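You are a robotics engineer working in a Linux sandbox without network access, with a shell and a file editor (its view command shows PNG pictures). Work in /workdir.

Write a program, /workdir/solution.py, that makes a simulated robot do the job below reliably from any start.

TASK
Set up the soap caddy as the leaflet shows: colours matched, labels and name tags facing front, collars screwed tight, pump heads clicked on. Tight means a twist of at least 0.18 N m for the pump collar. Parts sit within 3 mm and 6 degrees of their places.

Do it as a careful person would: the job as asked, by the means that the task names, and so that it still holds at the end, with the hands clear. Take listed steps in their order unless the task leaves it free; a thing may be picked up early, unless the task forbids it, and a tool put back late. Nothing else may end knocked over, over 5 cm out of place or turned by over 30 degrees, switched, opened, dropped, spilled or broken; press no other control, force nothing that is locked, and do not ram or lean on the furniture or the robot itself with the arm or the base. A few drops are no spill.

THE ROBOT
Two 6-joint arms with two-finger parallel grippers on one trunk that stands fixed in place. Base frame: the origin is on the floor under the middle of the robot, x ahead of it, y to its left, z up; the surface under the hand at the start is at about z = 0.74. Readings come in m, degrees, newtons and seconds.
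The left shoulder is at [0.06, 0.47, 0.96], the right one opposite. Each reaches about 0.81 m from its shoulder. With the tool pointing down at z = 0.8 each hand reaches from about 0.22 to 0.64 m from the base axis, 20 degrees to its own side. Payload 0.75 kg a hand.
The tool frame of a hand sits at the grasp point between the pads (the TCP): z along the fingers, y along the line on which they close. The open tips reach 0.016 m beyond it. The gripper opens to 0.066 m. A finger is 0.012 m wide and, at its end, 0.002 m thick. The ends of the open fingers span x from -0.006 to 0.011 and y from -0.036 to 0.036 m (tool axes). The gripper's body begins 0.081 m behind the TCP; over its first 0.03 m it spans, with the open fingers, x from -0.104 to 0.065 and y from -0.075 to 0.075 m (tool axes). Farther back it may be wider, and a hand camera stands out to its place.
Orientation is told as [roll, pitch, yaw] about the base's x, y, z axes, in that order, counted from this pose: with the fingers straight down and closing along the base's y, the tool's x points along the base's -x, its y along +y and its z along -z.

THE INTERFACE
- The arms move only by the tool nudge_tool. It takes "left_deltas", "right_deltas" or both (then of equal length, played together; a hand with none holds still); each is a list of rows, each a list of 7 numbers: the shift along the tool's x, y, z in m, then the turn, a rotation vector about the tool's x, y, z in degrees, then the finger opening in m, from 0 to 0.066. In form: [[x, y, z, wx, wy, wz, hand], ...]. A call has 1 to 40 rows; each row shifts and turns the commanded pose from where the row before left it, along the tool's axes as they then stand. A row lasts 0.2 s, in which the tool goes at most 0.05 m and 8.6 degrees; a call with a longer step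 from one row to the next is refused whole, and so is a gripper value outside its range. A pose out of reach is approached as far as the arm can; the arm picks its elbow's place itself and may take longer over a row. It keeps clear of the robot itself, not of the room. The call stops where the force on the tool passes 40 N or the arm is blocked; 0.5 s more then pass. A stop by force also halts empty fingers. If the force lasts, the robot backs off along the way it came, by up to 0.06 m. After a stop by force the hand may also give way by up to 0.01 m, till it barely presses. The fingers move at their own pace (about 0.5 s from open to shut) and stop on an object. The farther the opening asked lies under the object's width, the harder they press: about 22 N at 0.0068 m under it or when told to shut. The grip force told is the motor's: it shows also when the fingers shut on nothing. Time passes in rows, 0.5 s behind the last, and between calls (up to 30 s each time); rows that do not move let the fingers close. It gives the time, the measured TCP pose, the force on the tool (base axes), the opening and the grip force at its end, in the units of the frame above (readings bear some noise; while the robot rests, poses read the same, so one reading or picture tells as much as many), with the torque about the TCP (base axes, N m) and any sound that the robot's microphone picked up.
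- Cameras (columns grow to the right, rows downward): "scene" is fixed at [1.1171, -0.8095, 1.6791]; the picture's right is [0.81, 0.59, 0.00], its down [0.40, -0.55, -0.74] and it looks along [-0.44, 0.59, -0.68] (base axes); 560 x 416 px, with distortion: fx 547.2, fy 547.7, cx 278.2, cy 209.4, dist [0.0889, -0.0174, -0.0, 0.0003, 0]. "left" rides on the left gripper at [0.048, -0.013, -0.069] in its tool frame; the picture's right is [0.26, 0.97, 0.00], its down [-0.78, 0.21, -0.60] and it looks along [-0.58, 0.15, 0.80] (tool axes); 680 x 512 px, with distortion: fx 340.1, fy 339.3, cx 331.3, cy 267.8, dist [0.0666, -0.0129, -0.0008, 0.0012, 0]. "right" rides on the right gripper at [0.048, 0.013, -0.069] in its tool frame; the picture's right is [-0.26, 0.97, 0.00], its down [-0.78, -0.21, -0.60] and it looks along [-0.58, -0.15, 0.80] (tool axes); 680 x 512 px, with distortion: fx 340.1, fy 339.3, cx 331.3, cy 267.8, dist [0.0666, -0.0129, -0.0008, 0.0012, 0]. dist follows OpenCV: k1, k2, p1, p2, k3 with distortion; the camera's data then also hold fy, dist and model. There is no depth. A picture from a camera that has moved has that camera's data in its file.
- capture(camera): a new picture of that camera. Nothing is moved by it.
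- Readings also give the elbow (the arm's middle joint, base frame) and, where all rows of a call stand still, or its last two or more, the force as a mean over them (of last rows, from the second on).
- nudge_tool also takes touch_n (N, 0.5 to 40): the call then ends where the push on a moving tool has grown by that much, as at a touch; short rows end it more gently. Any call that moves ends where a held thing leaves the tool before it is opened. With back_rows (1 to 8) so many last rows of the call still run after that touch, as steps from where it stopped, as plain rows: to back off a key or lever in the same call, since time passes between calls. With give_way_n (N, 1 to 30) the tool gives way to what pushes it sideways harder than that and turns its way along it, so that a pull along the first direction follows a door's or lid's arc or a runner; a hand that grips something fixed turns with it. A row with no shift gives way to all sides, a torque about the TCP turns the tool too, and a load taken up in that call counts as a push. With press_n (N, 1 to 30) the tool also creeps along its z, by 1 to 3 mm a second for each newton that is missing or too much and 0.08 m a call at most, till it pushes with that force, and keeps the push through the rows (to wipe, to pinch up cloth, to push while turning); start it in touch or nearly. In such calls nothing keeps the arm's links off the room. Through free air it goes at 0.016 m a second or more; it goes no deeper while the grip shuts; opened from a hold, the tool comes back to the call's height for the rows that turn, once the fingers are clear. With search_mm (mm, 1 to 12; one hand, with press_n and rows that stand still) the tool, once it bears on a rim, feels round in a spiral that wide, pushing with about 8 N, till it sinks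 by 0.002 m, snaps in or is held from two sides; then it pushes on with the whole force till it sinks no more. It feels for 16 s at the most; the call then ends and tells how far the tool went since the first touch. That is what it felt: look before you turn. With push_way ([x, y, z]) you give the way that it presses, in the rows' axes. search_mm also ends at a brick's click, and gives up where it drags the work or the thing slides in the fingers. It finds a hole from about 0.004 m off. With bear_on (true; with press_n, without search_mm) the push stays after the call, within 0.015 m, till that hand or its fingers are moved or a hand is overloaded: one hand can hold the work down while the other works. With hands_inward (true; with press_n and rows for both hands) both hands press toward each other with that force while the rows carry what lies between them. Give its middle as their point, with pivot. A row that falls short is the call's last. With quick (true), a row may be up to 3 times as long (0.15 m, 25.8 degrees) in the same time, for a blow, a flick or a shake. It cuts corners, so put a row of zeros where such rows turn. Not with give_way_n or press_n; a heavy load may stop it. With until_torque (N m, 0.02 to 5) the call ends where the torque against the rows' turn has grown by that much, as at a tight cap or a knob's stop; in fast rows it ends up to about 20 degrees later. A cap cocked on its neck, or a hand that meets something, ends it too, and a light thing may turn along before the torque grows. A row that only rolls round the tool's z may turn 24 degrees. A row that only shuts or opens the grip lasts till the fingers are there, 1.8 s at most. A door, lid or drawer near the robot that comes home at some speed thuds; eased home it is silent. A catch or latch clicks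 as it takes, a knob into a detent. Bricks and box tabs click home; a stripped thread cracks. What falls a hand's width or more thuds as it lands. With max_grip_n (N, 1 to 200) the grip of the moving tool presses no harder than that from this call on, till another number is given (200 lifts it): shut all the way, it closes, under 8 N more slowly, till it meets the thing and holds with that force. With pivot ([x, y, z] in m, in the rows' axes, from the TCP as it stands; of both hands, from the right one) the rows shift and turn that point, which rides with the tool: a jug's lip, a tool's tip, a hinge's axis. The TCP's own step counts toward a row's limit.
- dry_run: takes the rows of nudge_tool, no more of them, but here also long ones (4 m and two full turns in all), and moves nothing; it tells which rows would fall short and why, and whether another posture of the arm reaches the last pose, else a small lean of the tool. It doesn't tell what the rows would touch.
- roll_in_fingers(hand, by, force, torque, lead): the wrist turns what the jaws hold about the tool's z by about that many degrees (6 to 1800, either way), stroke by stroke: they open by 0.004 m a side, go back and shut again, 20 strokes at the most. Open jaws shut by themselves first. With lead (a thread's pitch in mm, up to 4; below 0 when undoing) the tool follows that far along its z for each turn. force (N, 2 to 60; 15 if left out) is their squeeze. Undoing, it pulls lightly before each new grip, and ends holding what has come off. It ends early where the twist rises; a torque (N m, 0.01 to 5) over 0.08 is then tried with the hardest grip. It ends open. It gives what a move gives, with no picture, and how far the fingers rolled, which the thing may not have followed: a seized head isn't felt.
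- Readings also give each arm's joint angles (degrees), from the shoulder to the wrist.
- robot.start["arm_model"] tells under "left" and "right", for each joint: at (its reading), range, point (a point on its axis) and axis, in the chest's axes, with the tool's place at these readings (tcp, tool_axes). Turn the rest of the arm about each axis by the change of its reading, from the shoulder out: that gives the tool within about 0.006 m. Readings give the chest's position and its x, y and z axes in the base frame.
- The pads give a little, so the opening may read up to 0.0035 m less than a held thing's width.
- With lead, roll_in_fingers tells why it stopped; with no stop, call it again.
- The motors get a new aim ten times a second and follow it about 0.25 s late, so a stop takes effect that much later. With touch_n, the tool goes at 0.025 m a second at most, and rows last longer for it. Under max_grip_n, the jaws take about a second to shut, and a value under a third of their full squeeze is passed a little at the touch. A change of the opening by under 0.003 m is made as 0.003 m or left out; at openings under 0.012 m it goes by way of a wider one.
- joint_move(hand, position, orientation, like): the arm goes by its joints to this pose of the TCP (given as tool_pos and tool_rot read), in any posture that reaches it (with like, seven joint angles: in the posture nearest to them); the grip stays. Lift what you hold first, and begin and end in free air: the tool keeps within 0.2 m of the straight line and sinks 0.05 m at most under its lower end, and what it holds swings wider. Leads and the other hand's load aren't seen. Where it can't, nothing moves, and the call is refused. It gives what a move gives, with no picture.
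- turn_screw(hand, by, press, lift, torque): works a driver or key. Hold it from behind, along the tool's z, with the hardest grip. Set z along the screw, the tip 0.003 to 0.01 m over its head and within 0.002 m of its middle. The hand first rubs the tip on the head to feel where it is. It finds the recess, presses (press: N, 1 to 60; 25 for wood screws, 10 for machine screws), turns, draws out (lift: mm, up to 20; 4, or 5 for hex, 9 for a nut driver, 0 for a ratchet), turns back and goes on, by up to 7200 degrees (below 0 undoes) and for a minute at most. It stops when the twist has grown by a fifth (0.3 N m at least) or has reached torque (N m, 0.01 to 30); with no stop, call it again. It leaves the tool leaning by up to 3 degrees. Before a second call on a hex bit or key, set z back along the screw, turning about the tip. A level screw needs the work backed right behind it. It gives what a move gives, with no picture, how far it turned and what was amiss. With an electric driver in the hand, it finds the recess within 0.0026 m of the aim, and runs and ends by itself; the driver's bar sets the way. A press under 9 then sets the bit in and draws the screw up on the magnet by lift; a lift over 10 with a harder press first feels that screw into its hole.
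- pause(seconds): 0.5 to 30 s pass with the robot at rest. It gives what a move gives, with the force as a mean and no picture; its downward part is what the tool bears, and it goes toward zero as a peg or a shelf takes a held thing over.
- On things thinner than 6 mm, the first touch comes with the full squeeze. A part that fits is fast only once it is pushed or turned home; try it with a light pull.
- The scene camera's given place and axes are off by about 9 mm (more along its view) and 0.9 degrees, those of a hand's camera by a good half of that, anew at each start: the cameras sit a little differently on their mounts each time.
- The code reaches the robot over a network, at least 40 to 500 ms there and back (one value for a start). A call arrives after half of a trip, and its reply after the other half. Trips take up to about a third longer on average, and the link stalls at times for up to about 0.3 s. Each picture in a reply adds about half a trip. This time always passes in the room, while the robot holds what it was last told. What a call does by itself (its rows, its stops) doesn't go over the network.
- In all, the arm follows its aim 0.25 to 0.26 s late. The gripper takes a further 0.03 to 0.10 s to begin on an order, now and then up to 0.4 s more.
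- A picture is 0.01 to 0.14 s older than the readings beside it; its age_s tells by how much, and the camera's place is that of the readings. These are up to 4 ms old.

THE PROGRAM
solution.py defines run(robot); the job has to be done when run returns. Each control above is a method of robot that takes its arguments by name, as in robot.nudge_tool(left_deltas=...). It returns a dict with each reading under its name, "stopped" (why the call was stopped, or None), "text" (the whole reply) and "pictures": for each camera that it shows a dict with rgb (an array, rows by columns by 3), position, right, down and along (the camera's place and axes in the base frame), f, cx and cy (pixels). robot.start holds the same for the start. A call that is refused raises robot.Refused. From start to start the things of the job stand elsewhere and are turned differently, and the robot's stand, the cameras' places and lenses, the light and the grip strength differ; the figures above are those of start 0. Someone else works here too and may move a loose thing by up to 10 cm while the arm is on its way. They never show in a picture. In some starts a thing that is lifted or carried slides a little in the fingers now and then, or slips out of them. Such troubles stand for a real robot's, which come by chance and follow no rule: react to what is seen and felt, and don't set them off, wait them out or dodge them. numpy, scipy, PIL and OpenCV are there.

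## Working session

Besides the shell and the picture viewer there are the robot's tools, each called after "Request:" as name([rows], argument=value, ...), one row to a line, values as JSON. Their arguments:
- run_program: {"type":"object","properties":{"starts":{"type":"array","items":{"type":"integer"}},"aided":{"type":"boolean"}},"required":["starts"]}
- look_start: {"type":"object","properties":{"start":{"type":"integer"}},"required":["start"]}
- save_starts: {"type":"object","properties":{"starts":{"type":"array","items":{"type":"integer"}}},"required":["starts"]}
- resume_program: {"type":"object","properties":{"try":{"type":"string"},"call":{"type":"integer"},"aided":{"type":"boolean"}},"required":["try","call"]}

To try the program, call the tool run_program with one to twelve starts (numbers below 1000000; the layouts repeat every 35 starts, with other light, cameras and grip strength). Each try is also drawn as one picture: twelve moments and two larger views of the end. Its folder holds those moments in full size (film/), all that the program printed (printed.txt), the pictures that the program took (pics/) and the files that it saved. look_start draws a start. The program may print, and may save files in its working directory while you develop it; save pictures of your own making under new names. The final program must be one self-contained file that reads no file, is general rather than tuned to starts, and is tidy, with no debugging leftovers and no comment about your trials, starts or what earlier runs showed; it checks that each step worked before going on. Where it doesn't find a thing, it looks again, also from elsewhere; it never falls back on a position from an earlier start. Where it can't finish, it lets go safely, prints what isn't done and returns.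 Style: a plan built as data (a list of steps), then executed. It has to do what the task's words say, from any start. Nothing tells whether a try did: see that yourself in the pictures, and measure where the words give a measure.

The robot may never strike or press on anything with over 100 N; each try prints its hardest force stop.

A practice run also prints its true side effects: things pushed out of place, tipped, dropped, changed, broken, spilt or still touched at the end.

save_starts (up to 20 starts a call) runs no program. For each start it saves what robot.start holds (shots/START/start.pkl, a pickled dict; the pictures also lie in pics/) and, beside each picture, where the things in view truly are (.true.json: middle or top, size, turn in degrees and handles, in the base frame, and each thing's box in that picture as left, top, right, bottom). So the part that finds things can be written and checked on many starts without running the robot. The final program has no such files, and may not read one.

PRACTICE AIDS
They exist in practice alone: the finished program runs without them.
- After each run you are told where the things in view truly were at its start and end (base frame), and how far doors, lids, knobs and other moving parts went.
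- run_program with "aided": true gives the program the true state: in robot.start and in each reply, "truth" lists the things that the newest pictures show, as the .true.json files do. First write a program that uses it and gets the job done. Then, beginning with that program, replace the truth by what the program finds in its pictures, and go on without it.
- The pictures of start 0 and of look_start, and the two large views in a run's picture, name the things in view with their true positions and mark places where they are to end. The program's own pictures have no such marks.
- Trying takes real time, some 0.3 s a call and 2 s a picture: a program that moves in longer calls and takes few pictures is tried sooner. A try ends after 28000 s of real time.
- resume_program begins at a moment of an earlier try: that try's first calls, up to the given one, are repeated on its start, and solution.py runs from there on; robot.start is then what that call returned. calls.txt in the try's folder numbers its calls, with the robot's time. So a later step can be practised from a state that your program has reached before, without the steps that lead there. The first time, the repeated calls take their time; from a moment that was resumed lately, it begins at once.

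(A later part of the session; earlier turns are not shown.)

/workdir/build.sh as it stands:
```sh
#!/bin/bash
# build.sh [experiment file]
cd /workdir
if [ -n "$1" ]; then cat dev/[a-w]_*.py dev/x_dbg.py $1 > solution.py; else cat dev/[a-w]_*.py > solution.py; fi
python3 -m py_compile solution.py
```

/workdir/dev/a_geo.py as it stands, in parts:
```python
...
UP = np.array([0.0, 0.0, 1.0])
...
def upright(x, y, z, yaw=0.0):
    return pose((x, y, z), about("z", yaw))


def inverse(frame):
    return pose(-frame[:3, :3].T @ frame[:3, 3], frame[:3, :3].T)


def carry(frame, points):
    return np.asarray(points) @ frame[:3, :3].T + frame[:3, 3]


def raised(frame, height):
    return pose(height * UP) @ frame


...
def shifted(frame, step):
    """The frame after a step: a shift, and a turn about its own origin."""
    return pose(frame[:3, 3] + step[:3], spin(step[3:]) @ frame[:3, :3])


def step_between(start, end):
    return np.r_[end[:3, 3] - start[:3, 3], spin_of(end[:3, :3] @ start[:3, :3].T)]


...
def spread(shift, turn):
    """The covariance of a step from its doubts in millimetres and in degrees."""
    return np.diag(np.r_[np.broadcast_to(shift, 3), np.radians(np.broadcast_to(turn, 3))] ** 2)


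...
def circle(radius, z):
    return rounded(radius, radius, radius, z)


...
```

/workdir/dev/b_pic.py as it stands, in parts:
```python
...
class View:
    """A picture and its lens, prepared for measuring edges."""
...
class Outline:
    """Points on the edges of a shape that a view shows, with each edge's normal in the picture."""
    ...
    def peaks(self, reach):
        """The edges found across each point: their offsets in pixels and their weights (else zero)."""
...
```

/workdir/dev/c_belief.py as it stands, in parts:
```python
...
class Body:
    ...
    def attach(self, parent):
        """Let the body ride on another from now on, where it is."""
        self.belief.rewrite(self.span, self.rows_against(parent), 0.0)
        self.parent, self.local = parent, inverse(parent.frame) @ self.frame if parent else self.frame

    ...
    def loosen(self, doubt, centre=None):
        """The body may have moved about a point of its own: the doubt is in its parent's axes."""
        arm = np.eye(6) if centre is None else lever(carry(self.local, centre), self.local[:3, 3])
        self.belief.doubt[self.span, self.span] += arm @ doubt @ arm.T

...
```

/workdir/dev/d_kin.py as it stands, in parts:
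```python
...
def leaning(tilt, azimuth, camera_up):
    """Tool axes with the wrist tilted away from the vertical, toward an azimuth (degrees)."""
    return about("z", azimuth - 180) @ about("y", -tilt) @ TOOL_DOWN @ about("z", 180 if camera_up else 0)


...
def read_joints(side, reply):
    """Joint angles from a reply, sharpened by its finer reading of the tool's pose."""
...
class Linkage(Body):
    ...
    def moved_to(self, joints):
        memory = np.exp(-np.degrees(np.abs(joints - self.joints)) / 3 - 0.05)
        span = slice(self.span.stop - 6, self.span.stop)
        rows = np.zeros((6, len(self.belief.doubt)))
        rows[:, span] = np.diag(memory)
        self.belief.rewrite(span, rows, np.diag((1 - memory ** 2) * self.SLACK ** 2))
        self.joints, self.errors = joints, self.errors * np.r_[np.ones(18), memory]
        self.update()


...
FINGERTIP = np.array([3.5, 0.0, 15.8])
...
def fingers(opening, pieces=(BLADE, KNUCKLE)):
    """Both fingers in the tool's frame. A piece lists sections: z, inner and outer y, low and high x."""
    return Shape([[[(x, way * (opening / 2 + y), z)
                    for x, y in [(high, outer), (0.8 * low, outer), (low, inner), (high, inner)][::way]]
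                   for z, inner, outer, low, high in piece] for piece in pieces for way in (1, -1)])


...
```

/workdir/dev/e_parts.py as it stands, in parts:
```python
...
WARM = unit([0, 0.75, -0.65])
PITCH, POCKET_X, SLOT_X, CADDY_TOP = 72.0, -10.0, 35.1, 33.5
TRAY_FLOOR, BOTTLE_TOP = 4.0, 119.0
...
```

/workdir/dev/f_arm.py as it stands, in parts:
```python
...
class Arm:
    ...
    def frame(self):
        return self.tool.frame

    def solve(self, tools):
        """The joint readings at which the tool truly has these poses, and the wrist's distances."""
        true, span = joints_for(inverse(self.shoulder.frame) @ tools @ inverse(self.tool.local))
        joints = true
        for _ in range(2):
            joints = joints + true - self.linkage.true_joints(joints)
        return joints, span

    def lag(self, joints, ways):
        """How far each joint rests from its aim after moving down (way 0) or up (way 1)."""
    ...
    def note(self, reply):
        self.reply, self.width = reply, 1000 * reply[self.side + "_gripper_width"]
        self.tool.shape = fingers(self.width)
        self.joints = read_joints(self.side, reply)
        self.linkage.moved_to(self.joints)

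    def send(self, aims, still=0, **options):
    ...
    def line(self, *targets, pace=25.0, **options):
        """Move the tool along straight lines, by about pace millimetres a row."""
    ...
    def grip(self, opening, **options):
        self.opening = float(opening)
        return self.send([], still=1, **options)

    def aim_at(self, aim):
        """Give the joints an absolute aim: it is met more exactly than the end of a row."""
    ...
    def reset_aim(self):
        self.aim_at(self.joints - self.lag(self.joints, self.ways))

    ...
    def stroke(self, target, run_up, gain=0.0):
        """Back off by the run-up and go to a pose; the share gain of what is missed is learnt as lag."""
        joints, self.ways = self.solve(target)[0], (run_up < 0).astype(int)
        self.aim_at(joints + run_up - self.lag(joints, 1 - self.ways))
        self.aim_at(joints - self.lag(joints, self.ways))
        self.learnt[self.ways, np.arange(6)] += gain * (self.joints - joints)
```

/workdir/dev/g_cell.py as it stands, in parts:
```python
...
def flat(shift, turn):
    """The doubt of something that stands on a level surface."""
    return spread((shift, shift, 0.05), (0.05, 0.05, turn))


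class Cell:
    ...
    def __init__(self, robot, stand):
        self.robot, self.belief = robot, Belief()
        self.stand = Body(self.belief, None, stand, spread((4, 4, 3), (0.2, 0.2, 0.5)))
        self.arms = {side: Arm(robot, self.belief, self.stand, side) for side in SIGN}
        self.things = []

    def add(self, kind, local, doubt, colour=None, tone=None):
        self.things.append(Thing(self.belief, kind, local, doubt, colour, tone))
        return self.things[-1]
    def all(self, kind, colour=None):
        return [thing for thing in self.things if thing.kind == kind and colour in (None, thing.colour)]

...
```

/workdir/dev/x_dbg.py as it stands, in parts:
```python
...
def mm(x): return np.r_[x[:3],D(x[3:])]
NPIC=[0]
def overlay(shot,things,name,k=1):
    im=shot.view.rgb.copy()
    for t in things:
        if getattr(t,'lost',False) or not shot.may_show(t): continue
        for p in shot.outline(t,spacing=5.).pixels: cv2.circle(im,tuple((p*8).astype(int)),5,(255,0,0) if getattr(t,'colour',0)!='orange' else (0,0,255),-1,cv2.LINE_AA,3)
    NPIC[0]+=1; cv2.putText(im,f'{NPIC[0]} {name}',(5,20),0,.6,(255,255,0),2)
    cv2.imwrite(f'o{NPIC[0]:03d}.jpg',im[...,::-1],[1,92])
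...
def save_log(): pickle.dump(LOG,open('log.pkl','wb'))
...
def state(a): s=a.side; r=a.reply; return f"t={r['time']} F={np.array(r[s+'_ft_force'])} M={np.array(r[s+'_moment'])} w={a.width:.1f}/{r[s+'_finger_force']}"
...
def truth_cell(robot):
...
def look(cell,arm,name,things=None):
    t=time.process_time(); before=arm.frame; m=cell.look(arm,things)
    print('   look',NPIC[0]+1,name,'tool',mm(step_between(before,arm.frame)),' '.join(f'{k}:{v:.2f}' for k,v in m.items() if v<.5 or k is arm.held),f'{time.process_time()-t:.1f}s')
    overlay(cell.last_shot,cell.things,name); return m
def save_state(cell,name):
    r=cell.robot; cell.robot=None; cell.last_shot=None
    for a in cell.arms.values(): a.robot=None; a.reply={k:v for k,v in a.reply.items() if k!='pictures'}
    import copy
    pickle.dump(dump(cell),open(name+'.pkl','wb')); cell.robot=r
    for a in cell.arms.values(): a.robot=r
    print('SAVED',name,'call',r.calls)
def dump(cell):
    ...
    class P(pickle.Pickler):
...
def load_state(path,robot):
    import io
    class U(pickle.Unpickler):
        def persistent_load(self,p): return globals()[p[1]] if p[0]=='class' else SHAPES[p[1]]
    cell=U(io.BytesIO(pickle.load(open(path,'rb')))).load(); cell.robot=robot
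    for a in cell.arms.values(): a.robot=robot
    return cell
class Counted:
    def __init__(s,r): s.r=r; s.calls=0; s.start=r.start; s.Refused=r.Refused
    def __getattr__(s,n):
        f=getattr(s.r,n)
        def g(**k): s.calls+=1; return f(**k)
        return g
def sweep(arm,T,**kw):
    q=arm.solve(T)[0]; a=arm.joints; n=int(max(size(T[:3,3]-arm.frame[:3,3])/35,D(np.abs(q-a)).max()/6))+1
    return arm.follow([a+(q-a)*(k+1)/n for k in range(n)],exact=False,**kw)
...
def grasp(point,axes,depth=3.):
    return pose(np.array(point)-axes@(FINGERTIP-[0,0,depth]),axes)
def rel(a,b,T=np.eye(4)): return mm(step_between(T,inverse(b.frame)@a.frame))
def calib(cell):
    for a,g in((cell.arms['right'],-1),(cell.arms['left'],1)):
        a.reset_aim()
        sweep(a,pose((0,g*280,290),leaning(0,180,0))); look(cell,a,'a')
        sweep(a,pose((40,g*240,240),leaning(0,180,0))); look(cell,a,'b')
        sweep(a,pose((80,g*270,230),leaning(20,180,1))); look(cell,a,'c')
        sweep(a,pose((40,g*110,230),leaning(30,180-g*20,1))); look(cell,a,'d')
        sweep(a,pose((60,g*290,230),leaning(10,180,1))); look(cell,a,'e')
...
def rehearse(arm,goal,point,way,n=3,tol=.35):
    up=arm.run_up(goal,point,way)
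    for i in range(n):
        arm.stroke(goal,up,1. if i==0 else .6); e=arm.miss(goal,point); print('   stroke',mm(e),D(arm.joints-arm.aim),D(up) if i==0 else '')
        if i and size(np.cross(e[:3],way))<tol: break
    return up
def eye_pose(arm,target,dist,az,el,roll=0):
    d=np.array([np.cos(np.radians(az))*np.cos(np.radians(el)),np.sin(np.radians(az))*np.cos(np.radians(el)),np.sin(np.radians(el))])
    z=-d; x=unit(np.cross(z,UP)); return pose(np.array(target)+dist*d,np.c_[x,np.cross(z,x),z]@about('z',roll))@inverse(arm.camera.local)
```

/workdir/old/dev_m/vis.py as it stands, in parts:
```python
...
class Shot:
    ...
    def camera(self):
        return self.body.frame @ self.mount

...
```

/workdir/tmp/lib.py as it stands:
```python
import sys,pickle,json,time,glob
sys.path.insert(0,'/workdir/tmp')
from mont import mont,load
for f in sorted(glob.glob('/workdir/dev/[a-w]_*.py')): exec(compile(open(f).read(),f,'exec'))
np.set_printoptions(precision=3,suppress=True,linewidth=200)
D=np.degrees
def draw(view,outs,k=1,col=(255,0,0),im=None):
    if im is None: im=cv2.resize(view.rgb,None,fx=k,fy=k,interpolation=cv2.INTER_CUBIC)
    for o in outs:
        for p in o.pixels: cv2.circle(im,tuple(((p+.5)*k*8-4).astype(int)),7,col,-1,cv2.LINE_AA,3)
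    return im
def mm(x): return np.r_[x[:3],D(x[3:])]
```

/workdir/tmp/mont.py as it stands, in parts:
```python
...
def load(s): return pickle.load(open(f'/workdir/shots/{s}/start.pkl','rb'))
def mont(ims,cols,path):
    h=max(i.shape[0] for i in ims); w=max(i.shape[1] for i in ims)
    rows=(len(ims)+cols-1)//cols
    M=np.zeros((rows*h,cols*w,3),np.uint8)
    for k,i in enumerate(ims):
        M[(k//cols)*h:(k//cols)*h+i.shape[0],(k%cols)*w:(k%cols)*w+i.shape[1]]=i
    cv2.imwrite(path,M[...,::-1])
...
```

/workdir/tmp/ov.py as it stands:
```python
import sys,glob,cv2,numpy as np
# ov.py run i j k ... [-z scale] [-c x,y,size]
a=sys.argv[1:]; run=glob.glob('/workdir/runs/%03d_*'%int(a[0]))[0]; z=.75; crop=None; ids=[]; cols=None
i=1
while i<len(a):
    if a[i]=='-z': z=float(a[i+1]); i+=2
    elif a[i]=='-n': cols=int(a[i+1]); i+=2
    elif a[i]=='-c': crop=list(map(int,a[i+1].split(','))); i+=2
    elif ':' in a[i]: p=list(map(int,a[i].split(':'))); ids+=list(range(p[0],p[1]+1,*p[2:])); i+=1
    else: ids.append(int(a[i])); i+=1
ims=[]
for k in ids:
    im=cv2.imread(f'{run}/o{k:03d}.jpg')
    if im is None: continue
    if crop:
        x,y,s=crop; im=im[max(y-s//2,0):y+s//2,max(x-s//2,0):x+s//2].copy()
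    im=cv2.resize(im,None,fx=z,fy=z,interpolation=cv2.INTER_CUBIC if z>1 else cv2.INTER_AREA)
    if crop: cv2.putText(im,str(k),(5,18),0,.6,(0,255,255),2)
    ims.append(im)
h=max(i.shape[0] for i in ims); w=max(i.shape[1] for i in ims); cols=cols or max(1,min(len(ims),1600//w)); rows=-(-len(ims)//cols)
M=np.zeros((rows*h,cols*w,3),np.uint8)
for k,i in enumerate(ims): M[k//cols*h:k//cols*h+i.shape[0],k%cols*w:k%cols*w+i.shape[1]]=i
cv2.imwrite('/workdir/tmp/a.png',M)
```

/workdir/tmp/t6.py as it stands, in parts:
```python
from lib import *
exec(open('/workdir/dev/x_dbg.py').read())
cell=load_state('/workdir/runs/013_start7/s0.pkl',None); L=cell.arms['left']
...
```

```bash
cd /workdir && grep -v 'look' runs/020_start7/printed.txt | head -42; python3 tmp/ov.py 20 1 10 13 15 -z 1.1 -n 2
```

```text
   stroke [ 0.6   2.06  1.6   0.15 -0.29  0.41] [-0.11  0.24  0.71  0.09 -0.05  0.27] [-0.43 -1.26  1.31  1.07 -1.98 -2.15]
   stroke [-0.23  0.01 -0.65  0.09  0.19 -0.6 ] [-0.17  0.12  0.78  0.19 -0.21 -0.48] 
[-1.07  0.25  0.41 -0.22 -0.16  0.69]
t=56.3 F=[-1.4 -1.7  1.3] M=[-0.02  0.06 -0.03] w=22.5/26.7
[-1.9   1.9   0.25 -1.13 -0.61 -0.09]
t=58.6 F=[ 0.4  0.2 -4.4] M=[ 0.06 -0.15  0.03] w=22.5/27.0
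[-1.98  2.76  0.32 -1.63 -0.67 -0.23]
[-2.08  2.87  0.67 -1.73 -0.56 -0.39] [ 1.47 -1.23  8.38 -0.15  0.1  -0.07]
[-2.26  2.61  0.92 -1.58 -0.59 -0.48] [ 1.24 -0.98  7.97 -0.07  0.1   0.1 ] axis in tool [ 0.38 -0.03 -0.92] neck [ 2.3  -0.56 13.2 ]
[-2.15  2.76  0.88 -1.66 -0.55 -0.49] [ 0.96 -1.52  7.42 -0.17  0.02  0.06]
SAVED s1 call 25
OFFSET 0 0
   stroke [-0.63  0.87 -1.31 -0.05 -0.04  0.18] [ 0.1   0.47  0.81 -0.11 -0.01  0.21] [ 0.5  -1.33  1.82 -1.3  -1.16  0.95]
   stroke [-0.56 -0.03 -0.57 -0.2   0.22 -0.18] [ 0.05  0.1   1.49 -0.11 -0.65  0.04] 
   stroke [ 0.78 -0.51  0.43  0.11  0.    0.09] [ 0.22  0.36  1.07 -0.28 -0.25  0.36] 
rel [ 0.51  0.82  3.17 -0.17 -0.38  0.13]
entry [-0.17  0.01 -1.87  0.12 -0.05 -0.09] t=76.3 F=[-4.5 -5.7  0. ] M=[ 0.08 -0.1   0.01] w=22.5/27.0
deeper [ 0.61  0.58 -1.98  0.13 -0.05  0.06] t=77.3 F=[-4.3 -4.1  3.8] M=[-0.11  0.06 -0.02] w=22.5/27.4
rel [ 0.83  1.15 -1.57  0.23 -0.16  0.34]
OFFSET 1 0
   stroke [-0.07  0.92  0.09  0.18  0.06  0.09] [ 0.19  0.28  1.18 -0.44 -0.23  0.39] [ 0.5  -1.34  1.83 -1.29 -1.17  0.94]
   stroke [-0.1  -1.03 -0.03 -0.24 -0.08 -0.01] [ 0.13  0.32  1.11 -0.19 -0.35  0.3 ] 
   stroke [ 0.21 -0.12 -0.27  0.01  0.09  0.  ] [ 0.22  0.2   1.29 -0.4  -0.4   0.44] 
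rel [ 1.15  0.23  2.91 -0.13 -0.25  0.08]
entry [ 0.91 -1.09 -2.29 -0.28  0.17 -0.01] t=91.8 F=[-5.5 -5.1 -1.1] M=[ 0.07 -0.08  0.02] w=22.5/27.4
deeper [ 1.62 -1.34 -3.08 -0.2   0.23 -0.15] t=92.8 F=[-2.9 -3.2  2. ] M=[-0.2   0.11 -0.06] w=22.5/27.0
rel [ 1.84 -1.57 -3.05 -0.46  0.19  0.14]
OFFSET -1 0
   stroke [-0.06  0.86  0.62  0.01  0.03 -0.08] [ 0.13  0.06  1.64 -0.34 -0.65  0.28] [ 0.5  -1.3   1.75 -1.31 -1.13  0.96]
   stroke [-0.03 -0.9   0.1  -0.01  0.08 -0.22] [ 0.18  0.15  1.51 -0.33 -0.68  0.1 ] 
   stroke [ 0.06 -0.61  0.08  0.1  -0.07  0.23] [ 0.25  0.44  0.94 -0.45 -0.2   0.46] 
rel [-0.9   0.58  2.28 -0.13  0.12 -0.16]
entry [-1.43 -0.07 -1.51  0.01  0.09 -0.18] t=107.2 F=[-4.8 -5.4 -0.7] M=[ 0.06 -0.1   0.01] w=22.4/26.9
deeper [-0.58  0.74 -1.67  0.11  0.01 -0.13] t=108.2 F=[-2.1 -2.4  2.4] M=[-0.14  0.13 -0.02] w=22.4/26.9
rel [-1.67  0.12 -1.64 -0.37  0.42  0.2 ]
OFFSET 0 1
   stroke [ 0.1   0.3   0.24  0.13 -0.24  0.13] [ 0.16  0.6   0.59 -0.27  0.14  0.29] [ 0.5  -1.27  1.7  -1.35 -1.09  1.  ]
   stroke [ 0.08 -0.03 -0.44 -0.13 -0.01 -0.13] [ 0.1   0.42  0.85 -0.1  -0.07  0.09] 
rel [ 0.19  1.05  2.68  0.12 -0.21  0.13]
entry [-0.1   0.61 -1.9  -0.07 -0.09  0.25] t=120.5 F=[-4.7 -6.1  0.1] M=[ 0.09 -0.1   0.01] w=22.4/27.2
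deeper [ 0.45  1.15 -2.06  0.08 -0.14  0.22] t=121.5 F=[-2.6 -3.3  3.4] M=[-0.13  0.08 -0.03] w=22.4/26.7
rel [ 0.61  1.49 -2.08  0.05 -0.24  0.4 ]
```

View /workdir/tmp/a.png

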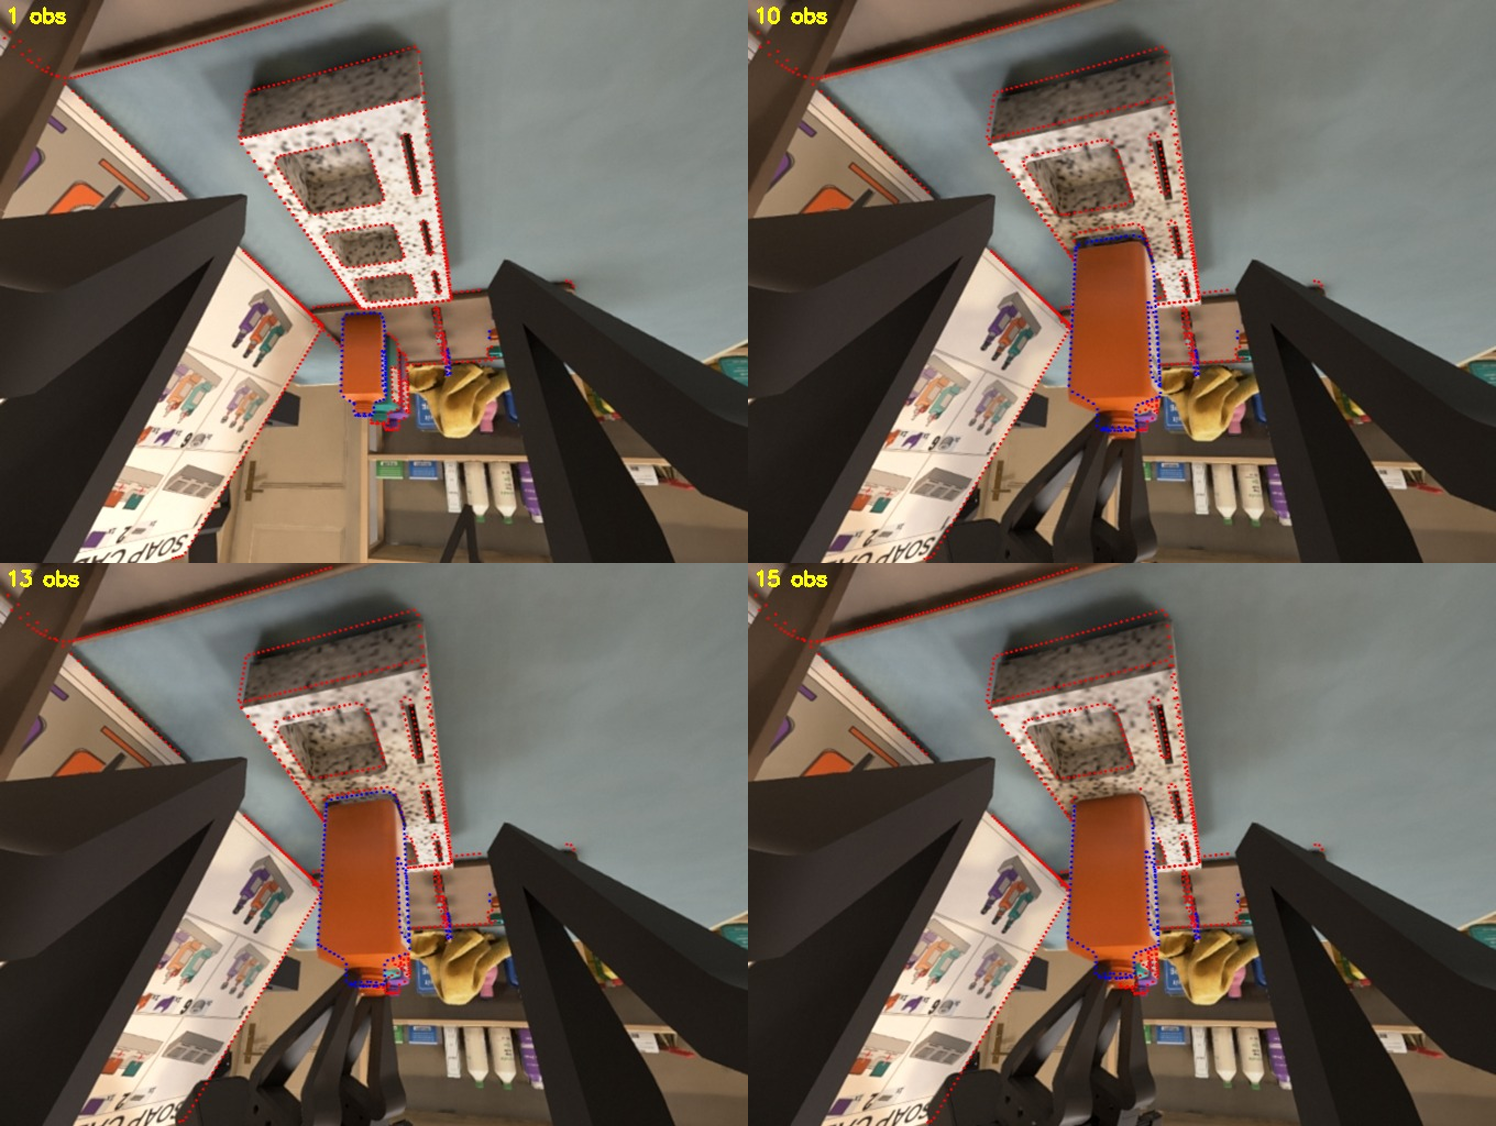

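```bash
cd /workdir && ls runs/020_start7/pics | head -30 | tr '\n' ' '; cat tmp/mont.py; python3 - <<'E'
import json,glob,cv2,numpy as np
fs=sorted(glob.glob('/workdir/runs/020_start7/pics/*left.json'))
for f in fs[:8]: d=json.load(open(f)); print(f[-14:],d['position'],d['along'])
im=cv2.imread(fs[3].replace('json','png')); im2=cv2.imread(fs[-2].replace('json','png'))
cv2.imwrite('/workdir/tmp/a.png',np.hstack([cv2.resize(i[180:420,260:420],None,fx=4.5,fy=4.5,interpolation=cv2.INTER_CUBIC)[::-1,::-1] for i in(im,im2)]))
E
```

```text
030_left.json 030_left.png 034_left.json 034_left.png 037_right.json 037_right.png 040_right.json 040_right.png 042_right.json 042_right.png 048_right.json 048_right.png 050_right.json 050_right.png 053_right.json 053_right.png 055_right.json 055_right.png 058_right.json 058_right.png 059_left.json 059_left.png 060_right.json 060_right.png 068_right.json 068_right.png 069_left.json 069_left.png 074_right.json 074_right.png import pickle,sys,cv2,numpy as np
def load(s): return pickle.load(open(f'/workdir/shots/{s}/start.pkl','rb'))
def mont(ims,cols,path):
    h=max(i.shape[0] for i in ims); w=max(i.shape[1] for i in ims)
    rows=(len(ims)+cols-1)//cols
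    M=np.zeros((rows*h,cols*w,3),np.uint8)
    for k,i in enumerate(ims):
        M[(k//cols)*h:(k//cols)*h+i.shape[0],(k%cols)*w:(k%cols)*w+i.shape[1]]=i
    cv2.imwrite(path,M[...,::-1])
if __name__=='__main__':
    for a in (0,9,18,26):
        ims=[]
        for s in range(a,a+9):
            im=load(s)['pictures']['scene']['rgb'].copy(); cv2.putText(im,str(s),(5,25),0,0.9,(255,255,0),2); ims.append(im)
        mont(ims,3,f'tmp/m{a}.png')
/030_left.json [0.5697, 0.2803, 1.045] [-0.4417, -0.1886, -0.8771]
/034_left.json [0.5547, 0.2139, 0.9267] [-0.2372, -0.8903, -0.3887]
/059_left.json [0.554, 0.2142, 0.9226] [-0.2389, -0.8899, -0.3885]
/069_left.json [0.5538, 0.2142, 0.9219] [-0.2391, -0.8899, -0.3886]
/075_left.json [0.5537, 0.2142, 0.9216] [-0.2392, -0.8899, -0.3886]
/079_left.json [0.5537, 0.2142, 0.9214] [-0.2393, -0.8898, -0.3885]
/088_left.json [0.5537, 0.2141, 0.9209] [-0.2397, -0.8899, -0.3881]
/094_left.json [0.5537, 0.2141, 0.9206] [-0.2398, -0.8899, -0.3881]
```

View /workdir/tmp/a.png

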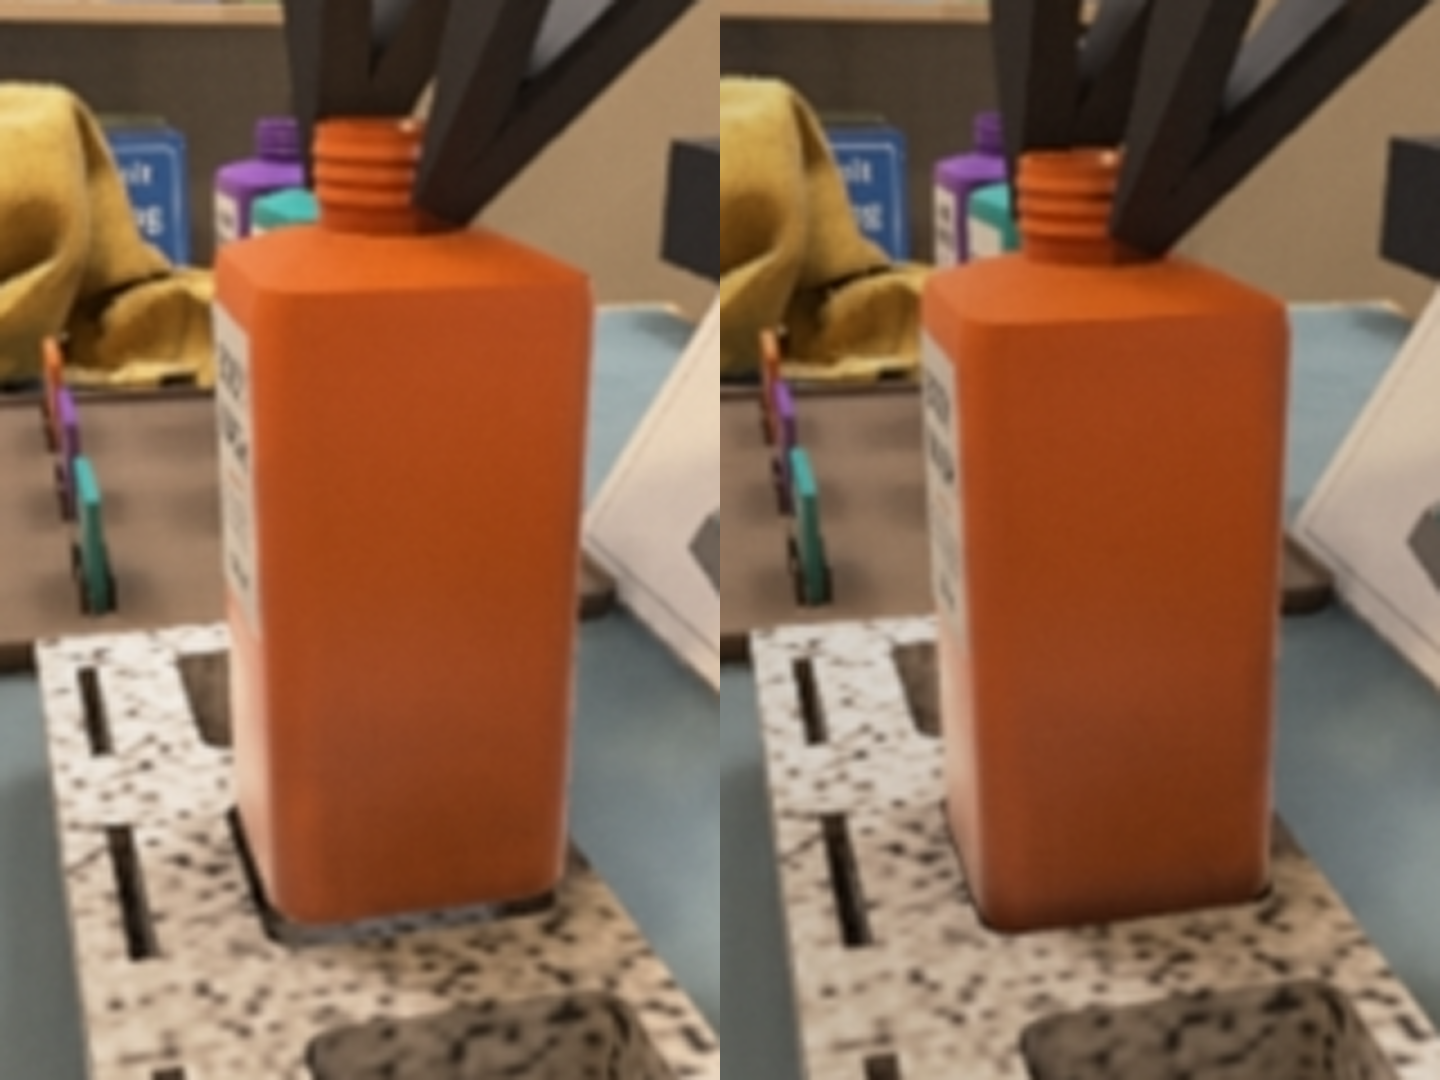

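```bash
cd /workdir && cat > tmp/sf.py <<'E'
# shape fit: shared parameters, a free pose per picture
from lib import *
from scipy.optimize import least_squares
def pic(path):
    d=json.load(open(path+'.json')); d['rgb']=cv2.imread(path+'.png')[...,::-1].copy(); return View(d)
def shapefit(make,P,sig,items,tone,rounds=(3,2,1.4,1,1,.8),show=True,zoom=3,half=110):
    """items: dict(view,frame(in camera),screens,doubt(6x6 in camera axes))"""
    names=list(P); p=np.array([P[k] for k in names],float); p0=p.copy(); s=np.array([sig[k] for k in names])
    for it in items: it['f0']=it['frame'].copy()
    for w in rounds:
        n=len(p)+6*len(items); H=np.zeros((n,n)); g=np.zeros(n); sh=make(dict(zip(names,p))); alts=[make(dict(zip(names,p+.2*e))) for e in np.eye(len(p))]; res=[]
        for i,it in enumerate(items):
            o=Outline(it['view'],sh,tone,it['frame'],it['screens'],2.5); off,wt=o.peaks(int(2.5*w+2)); share=wt*np.exp(-.5*(off/w)**2); share/=share.sum(1,keepdims=True)+.15
            W=share.sum(1); m=(share*off).sum(1)/np.maximum(W,1e-6)
            pts=carry(inverse(it['frame']),o.seen); run=sh.end-sh.start; t=np.clip(((pts[:,None]-sh.start)*run).sum(-1)/np.maximum((run*run).sum(-1),1e-9),0,1)
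            e=np.linalg.norm(sh.start+t[...,None]*run-pts[:,None],axis=-1).argmin(1); t=t[np.arange(len(e)),e][:,None]
            J=np.zeros((len(o),n))
            for k,a in enumerate(alts):
                d=(a.start[e]*(1-t)+a.end[e]*t-pts)/.2@it['frame'][:3,:3].T; J[:,k]=(o.pull[:,:3]*d).sum(1)
            sl=slice(len(p)+6*i,len(p)+6*i+6); J[:,sl]=o.pull; H+=J.T@(J*W[:,None])/3; g+=J.T@(W*m)/3
            Pi=np.linalg.inv(it['doubt']); H[sl,sl]+=Pi; g[sl]+=Pi@step_between(it['frame'],it['f0']); res.append(np.sqrt((W*m*m).sum()/W.sum())); it['o']=o; it['m']=m; it['W']=W
        H[:len(p),:len(p)]+=np.diag(1/s**2); g[:len(p)]+=(p0-p)/s**2; x=np.linalg.solve(H,g); p=p+x[:len(p)]
        for i,it in enumerate(items): it['frame']=shifted(it['frame'],x[len(p)+6*i:][:6])
    sd=np.sqrt(np.diag(np.linalg.inv(H))); print(' '.join(f'{k}={v:.2f}({e:.2f})' for k,v,e in zip(names,p,sd)),'rms',np.round(res,2))
    for it in items: print(mm(step_between(np.eye(4),inverse(it['f0'])@it['frame'])))
    ims=[]
    for it in items[:6]:
        o=it['o']; c=(o.pixels.min(0)+o.pixels.max(0))/2; z=min(250/(np.ptp(o.pixels,axis=0).max()/2+8),6); M=np.array([[z,0,260-z*c[0]],[0,z,260-z*c[1]]]); im=cv2.warpAffine(it['view'].rgb,M,(520,520),flags=cv2.INTER_CUBIC)
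        for q,nn,m,W in zip(o.pixels,o.normals,it['m'],it['W']):
            a=M@np.r_[q,1]; cv2.circle(im,tuple((a*8).astype(int)),9,(0,0,255) if W>.3 else (0,255,0),-1,cv2.LINE_AA,3)
        ims.append(im)
    mont(ims,3,'/workdir/tmp/a.png'); return dict(zip(names,p))
E
python3 - <<'E'
s=open('/workdir/dev/x_dbg.py').read()
s=s.replace("    overlay(cell.last_shot,cell.things,name); return m","""    overlay(cell.last_shot,cell.things,name); back=inverse(arm.camera.frame)
    LOOKS.append(dict(n=NPIC[0],call=cell.robot.r_calls(),side=arm.side,width=arm.width,tool=back@arm.frame,cam=arm.camera.frame,things=[(t.kind,t.colour,back@t.frame,m.get(t),t is arm.held) for t in cell.things])); pickle.dump(LOOKS,open('looks.pkl','wb')); return m""")
s=s.replace("NPIC=[0]\n","NPIC=[0]; LOOKS=[]\n").replace("    def __getattr__(s,n):","    def r_calls(s): return s.calls\n    def __getattr__(s,n):")
open('/workdir/dev/x_dbg.py','w').write(s)
s=open('/workdir/dev/g_cell.py').read()
s=s.replace("        self.things = []\n","        self.things = []\n        for side, arm in self.arms.items():\n            arm.other = self.arms[\"left\" if side == \"right\" else \"right\"]\n")
open('/workdir/dev/g_cell.py','w').write(s)
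s=open('/workdir/dev/f_arm.py').read()
s=s.replace('''        self.reply, self.width = reply, 1000 * reply[self.side + "_gripper_width"]
        self.tool.shape = fingers(self.width)
        self.joints = read_joints(self.side, reply)
        self.linkage.moved_to(self.joints)
''','''        for arm in (self, self.other):
            arm.reply, arm.width = reply, 1000 * reply[arm.side + "_gripper_width"]
            arm.tool.shape = fingers(arm.width)
            arm.joints = read_joints(arm.side, reply)
            arm.linkage.moved_to(arm.joints)
''')
open('/workdir/dev/f_arm.py','w').write(s)
s=open('/workdir/dev/d_kin.py').read()
s=s.replace("/ 3 - 0.05)","/ 3 - 0.01)")
open('/workdir/dev/d_kin.py','w').write(s)
s=open('/workdir/dev/e_parts.py').read()
s=s.replace("35.1, 33.5","35.1, 32.5")
open('/workdir/dev/e_parts.py','w').write(s)
s=open('/workdir/dev/x_dbg.py').read()
s=s.replace("    for a in cell.arms.values(): a.robot=robot\n    return cell","    for a in cell.arms.values(): a.robot=robot; a.other=cell.arms['left' if a.side=='right' else 'right']\n    return cell")
open('/workdir/dev/x_dbg.py','w').write(s)
E
cat > exp/e14.py <<'E'
def pick(cell,A,t,G,opening,centre,loose=(.5,.3)):
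    A.grip(opening); sweep(A,raised(t.frame@G,70)); look(cell,A,'hover'); A.line(raised(t.frame@G,25)); look(cell,A,'hover')
    A.line(raised(t.frame@G,8)); look(cell,A,'hover')
    rehearse(A,t.frame@G,FINGERTIP,-UP,2); look(cell,A,'at'); print(rel(t,A.tool,inverse(G)))
    A.grip(0); print(state(A))
    t.attach(A.tool); A.held=t; t.loosen(spread(*loose),centre)
    look(cell,A,'gripped'); print(rel(t,A.tool,inverse(G)))
def down(A,T):
    q=A.solve(T)[0]; A.aim_at(q-A.lag(q,A.ways))
def run(robot):
    robot=Counted(robot); cell=truth_cell(robot); calib(cell); R=cell.arms['right']; L=cell.arms['left']; caddy=cell.all('caddy')[0]; save_state(cell,'s0')
    sweep(L,raised(eye_pose(L,(20,-20,70),280,75,25,180),70)); L.line(eye_pose(L,(20,-20,70),280,75,25,180)); look(cell,L,'obs')
    for col,y,az in(('teal',-72,200),('orange',0,205),('purple',72,215)):
        b=cell.all('bottle',col)[0]; G=grasp((0,0,112),leaning(22 if y<50 else 32,az,1),3)
        pick(cell,R,b,G,45,(0,0,111))
        R.line(raised(R.frame,20),pace=10); b.loosen(spread(.2,.1),(0,0,111)); look(cell,R,'lifted'); print(rel(b,R.tool,inverse(G)))
        seat=upright(POCKET_X,y,CADDY_TOP); goal=lambda x,y,h,yaw=0: caddy.frame@seat@upright(x,y,h,yaw)@inverse(b.local)
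        R.line(raised(R.frame,115),goal(0,0,110),goal(0,0,30)); look(cell,R,'over'); R.line(goal(0,0,8)); look(cell,R,'over'); print(rel(b,R.tool,inverse(G)),rel(b,caddy,seat))
        b.loosen(spread(.2,.7),(0,0,111)); look(cell,L,'obs'); print(rel(b,R.tool,inverse(G)),rel(b,caddy,seat))
        up=rehearse(R,goal(0,0,2.5),b.local[:3,3],-UP,2)
        for x,y in((0,0),(0,0),(1,0),(0,1),(-1,0),(0,-1),(2,0),(0,2),(-2,0),(0,-2)):
            R.stroke(goal(x,y,-1.5),up); print('entry',x,y,rel(b,caddy,seat))
            down(R,goal(x,y,-6)); e=rel(b,caddy,seat); print('deeper',e,state(R))
            if e[2]<-3.5: break
            R.line(raised(R.frame,5),pace=4,free=False)
        else: return
        R.line(goal(0,0,-30),pace=5,free=False); print('home',rel(b,caddy,seat),state(R)); b.loosen(spread(.3,.7),(0,0,111)); caddy.loosen(flat(.5,.3)); look(cell,R,'home'); look(cell,L,'obs'); print('home',rel(b,caddy,seat))
        R.ways[1]=0; R.reset_aim(); b.attach(caddy); R.held=None; b.loosen(spread(.5,.5)); R.grip(45); R.line(raised(R.frame,40)); look(cell,R,'after'); look(cell,L,'obs'); print('after',rel(b,caddy,seat))
    save_state(cell,'s1'); save_log()
E
./build.sh exp/e14.py
```

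```text
(no output)
```

Request:
run_program(starts=[7], aided=true)

```text
start 7: the program ran to its end; ended at 306 s after 165 calls; force stops 4, the hardest at 42 N; side effects: none; picture: runs/021_start7/film.png
truly, at the start (base frame, m): square pump bottle middle [0.429, -0.317, 0.803], turned 98.0 degrees; name tag middle [0.524, -0.232, 0.762], turned 90.0 degrees; dip tube pump middle [0.41, 0.191, 0.819], turned 90.0 degrees; lock clip middle [0.605, -0.403, 0.75], turned 90.0 degrees; square pump bottle middle [0.429, -0.232, 0.803], turned 84.0 degrees; name tag middle [0.523, -0.402, 0.762], turned 90.0 degrees; dip tube pump middle [0.41, 0.263, 0.819], turned 90.0 degrees; lock clip middle [0.606, -0.318, 0.75], turned 90.0 degrees; square pump bottle middle [0.428, -0.402, 0.803], turned 94.0 degrees; name tag middle [0.524, -0.317, 0.762], turned 90.0 degrees; dip tube pump middle [0.411, 0.335, 0.819], turned 90.0 degrees; lock clip middle [0.606, -0.233, 0.75], turned 90.0 degrees; pump collar middle [0.507, 0.178, 0.752], turned 90.0 degrees; press-on pump head middle [0.6, 0.181, 0.754], turned 105.0 degrees; pump collar middle [0.507, 0.263, 0.752], turned 90.0 degrees; press-on pump head middle [0.601, 0.26, 0.754], turned 80.0 degrees
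truly, at the end (base frame, m): square pump bottle middle [0.594, 0.067, 0.799], turned 18.0 degrees; name tag middle [0.75, -0.308, 0.762], turned 55.0 degrees; dip tube pump middle [0.589, 0.225, 0.819], turned 119.0 degrees; square pump bottle middle [0.669, -0.25, 0.803], turned 53.0 degrees; name tag middle [0.651, -0.447, 0.762], turned 55.0 degrees; dip tube pump middle [0.557, 0.29, 0.819], turned 116.0 degrees; square pump bottle middle [0.575, -0.395, 0.803], turned 58.0 degrees; name tag middle [0.699, -0.377, 0.762], turned 55.0 degrees; dip tube pump middle [0.526, 0.354, 0.819], turned 118.0 degrees; lock clip middle [0.817, -0.355, 0.75], turned 57.0 degrees; pump collar middle [0.677, 0.252, 0.752], turned 115.0 degrees; press-on pump head middle [0.762, 0.295, 0.754], turned 129.0 degrees; pump collar middle [0.642, 0.33, 0.752], turned 116.0 degrees; press-on pump head middle [0.728, 0.368, 0.754], turned 105.0 degrees; pump collar middle [0.606, 0.407, 0.752], turned 116.0 degrees; press-on pump head middle [0.691, 0.449, 0.754], turned 115.0 degrees
orange tag:0.08 0.1s
[ 6.35 28.29 -2.03 -5.32  1.05  1.03]
      ! 260.3 ['right hand out of reach, approached as far as the arm can: row 8 (row 8: joint 4 at its end (1 is at the shoulder); short by 0.013 m and 2.0 degrees)']
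      ! 261.5 ['right hand out of reach, approached as far as the arm can: row 2 (row 2: joint 4 at its end (1 is at the shoulder); short by 0.022 m and 7.0 degrees)']
   look 44 over tool [0. 0. 0. 0. 0. 0.] caddy:0.00 tray:0.00 tray:0.13 leaflet:0.04 purple bottle:0.00 orange tag:0.09 purple tag:0.02 orange clip:0.00 orange bottle:0.00 teal tag:0.00 purple clip:0.03 0.3s
      ! 266.2 ['right hand out of reach, approached as far as the arm can: row 16 (row 16: joint 5 at its end (1 is at the shoulder); short by 0.018 m and 6.0 degrees)']
   look 45 over tool [0. 0. 0. 0. 0. 0.] purple bottle:0.00 0.1s
[ 6.35 28.29 -2.03 -5.32  1.05  1.03] [ -42.48 -323.63  772.57  126.86    6.8    10.07]
   look 46 obs tool [0. 0. 0. 0. 0. 0.] caddy:0.01 tray:0.07 tray:0.01 leaflet:0.17 orange tag:0.09 purple tag:0.14 orange bottle:0.00 teal tag:0.07 0.2s
[ 6.35 28.29 -2.03 -5.32  1.05  1.03] [ -42.48 -323.63  772.57  126.86    6.8    10.07]
   stroke [ 187.77 -206.43 -399.37    1.43 -158.52   85.12] [  0.1    0.76   0.35  -0.65   0.29 359.97] [ 0.48 -1.37  2.06 -1.44 -1.33  0.88]
   stroke [ 3.33 -1.1  -1.08 -0.22 -0.37 -0.05] [  0.21   0.37   0.81  -0.23   0.25 360.  ] 
entry 0 0 [-2.2  -0.66 -3.09 -0.11  0.31 -0.06]
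deeper [-0.53  2.48 -2.96  0.47 -0.03 -0.01] t=290.3 F=[-1.4 -1.5  1.2] M=[-0.12  0.05 -0.05] w=0.0/21.0
entry 0 0 [-1.92 -0.76 -2.07 -0.26  0.33 -0.06]
deeper [-0.33  2.21 -5.18  0.49  0.04  0.03] t=296.1 F=[2.1 2.7 2. ] M=[-0.13  0.06 -0.03] w=0.0/20.8
home [ -78.7  -157.76  -34.04  -31.07   13.79   -2.25] t=299.3 F=[0.1 1.5 1.2] M=[-0.08  0.12 -0.01] w=0.0/20.9
   look 47 home tool [0. 0. 0. 0. 0. 0.] caddy:0.00 tray:0.00 leaflet:0.00 orange bottle:0.00 purple bottle:0.00 0.2s
   look 48 obs tool [0. 0. 0. 0. 0. 0.] caddy:0.01 tray:0.08 tray:0.02 leaflet:0.28 orange tag:0.25 purple tag:0.21 orange bottle:0.00 teal tag:0.03 purple bottle:0.00 0.2s
home [ -78.7  -157.76  -34.04  -31.07   13.79   -2.25]
   look 49 after tool [0. 0. 0. 0. 0. 0.] tray:0.00 leaflet:0.18 purple bottle:0.07 0.1s
   look 50 obs tool [0. 0. 0. 0. 0. 0.] caddy:0.01 tray:0.04 tray:0.01 leaflet:0.26 orange tag:0.21 purple tag:0.10 orange bottle:0.00 teal tag:0.05 purple bottle:0.12 0.2s
after [-158.98 -284.63   57.67  -60.75   27.51   -8.26]
SAVED s1 call 165
```

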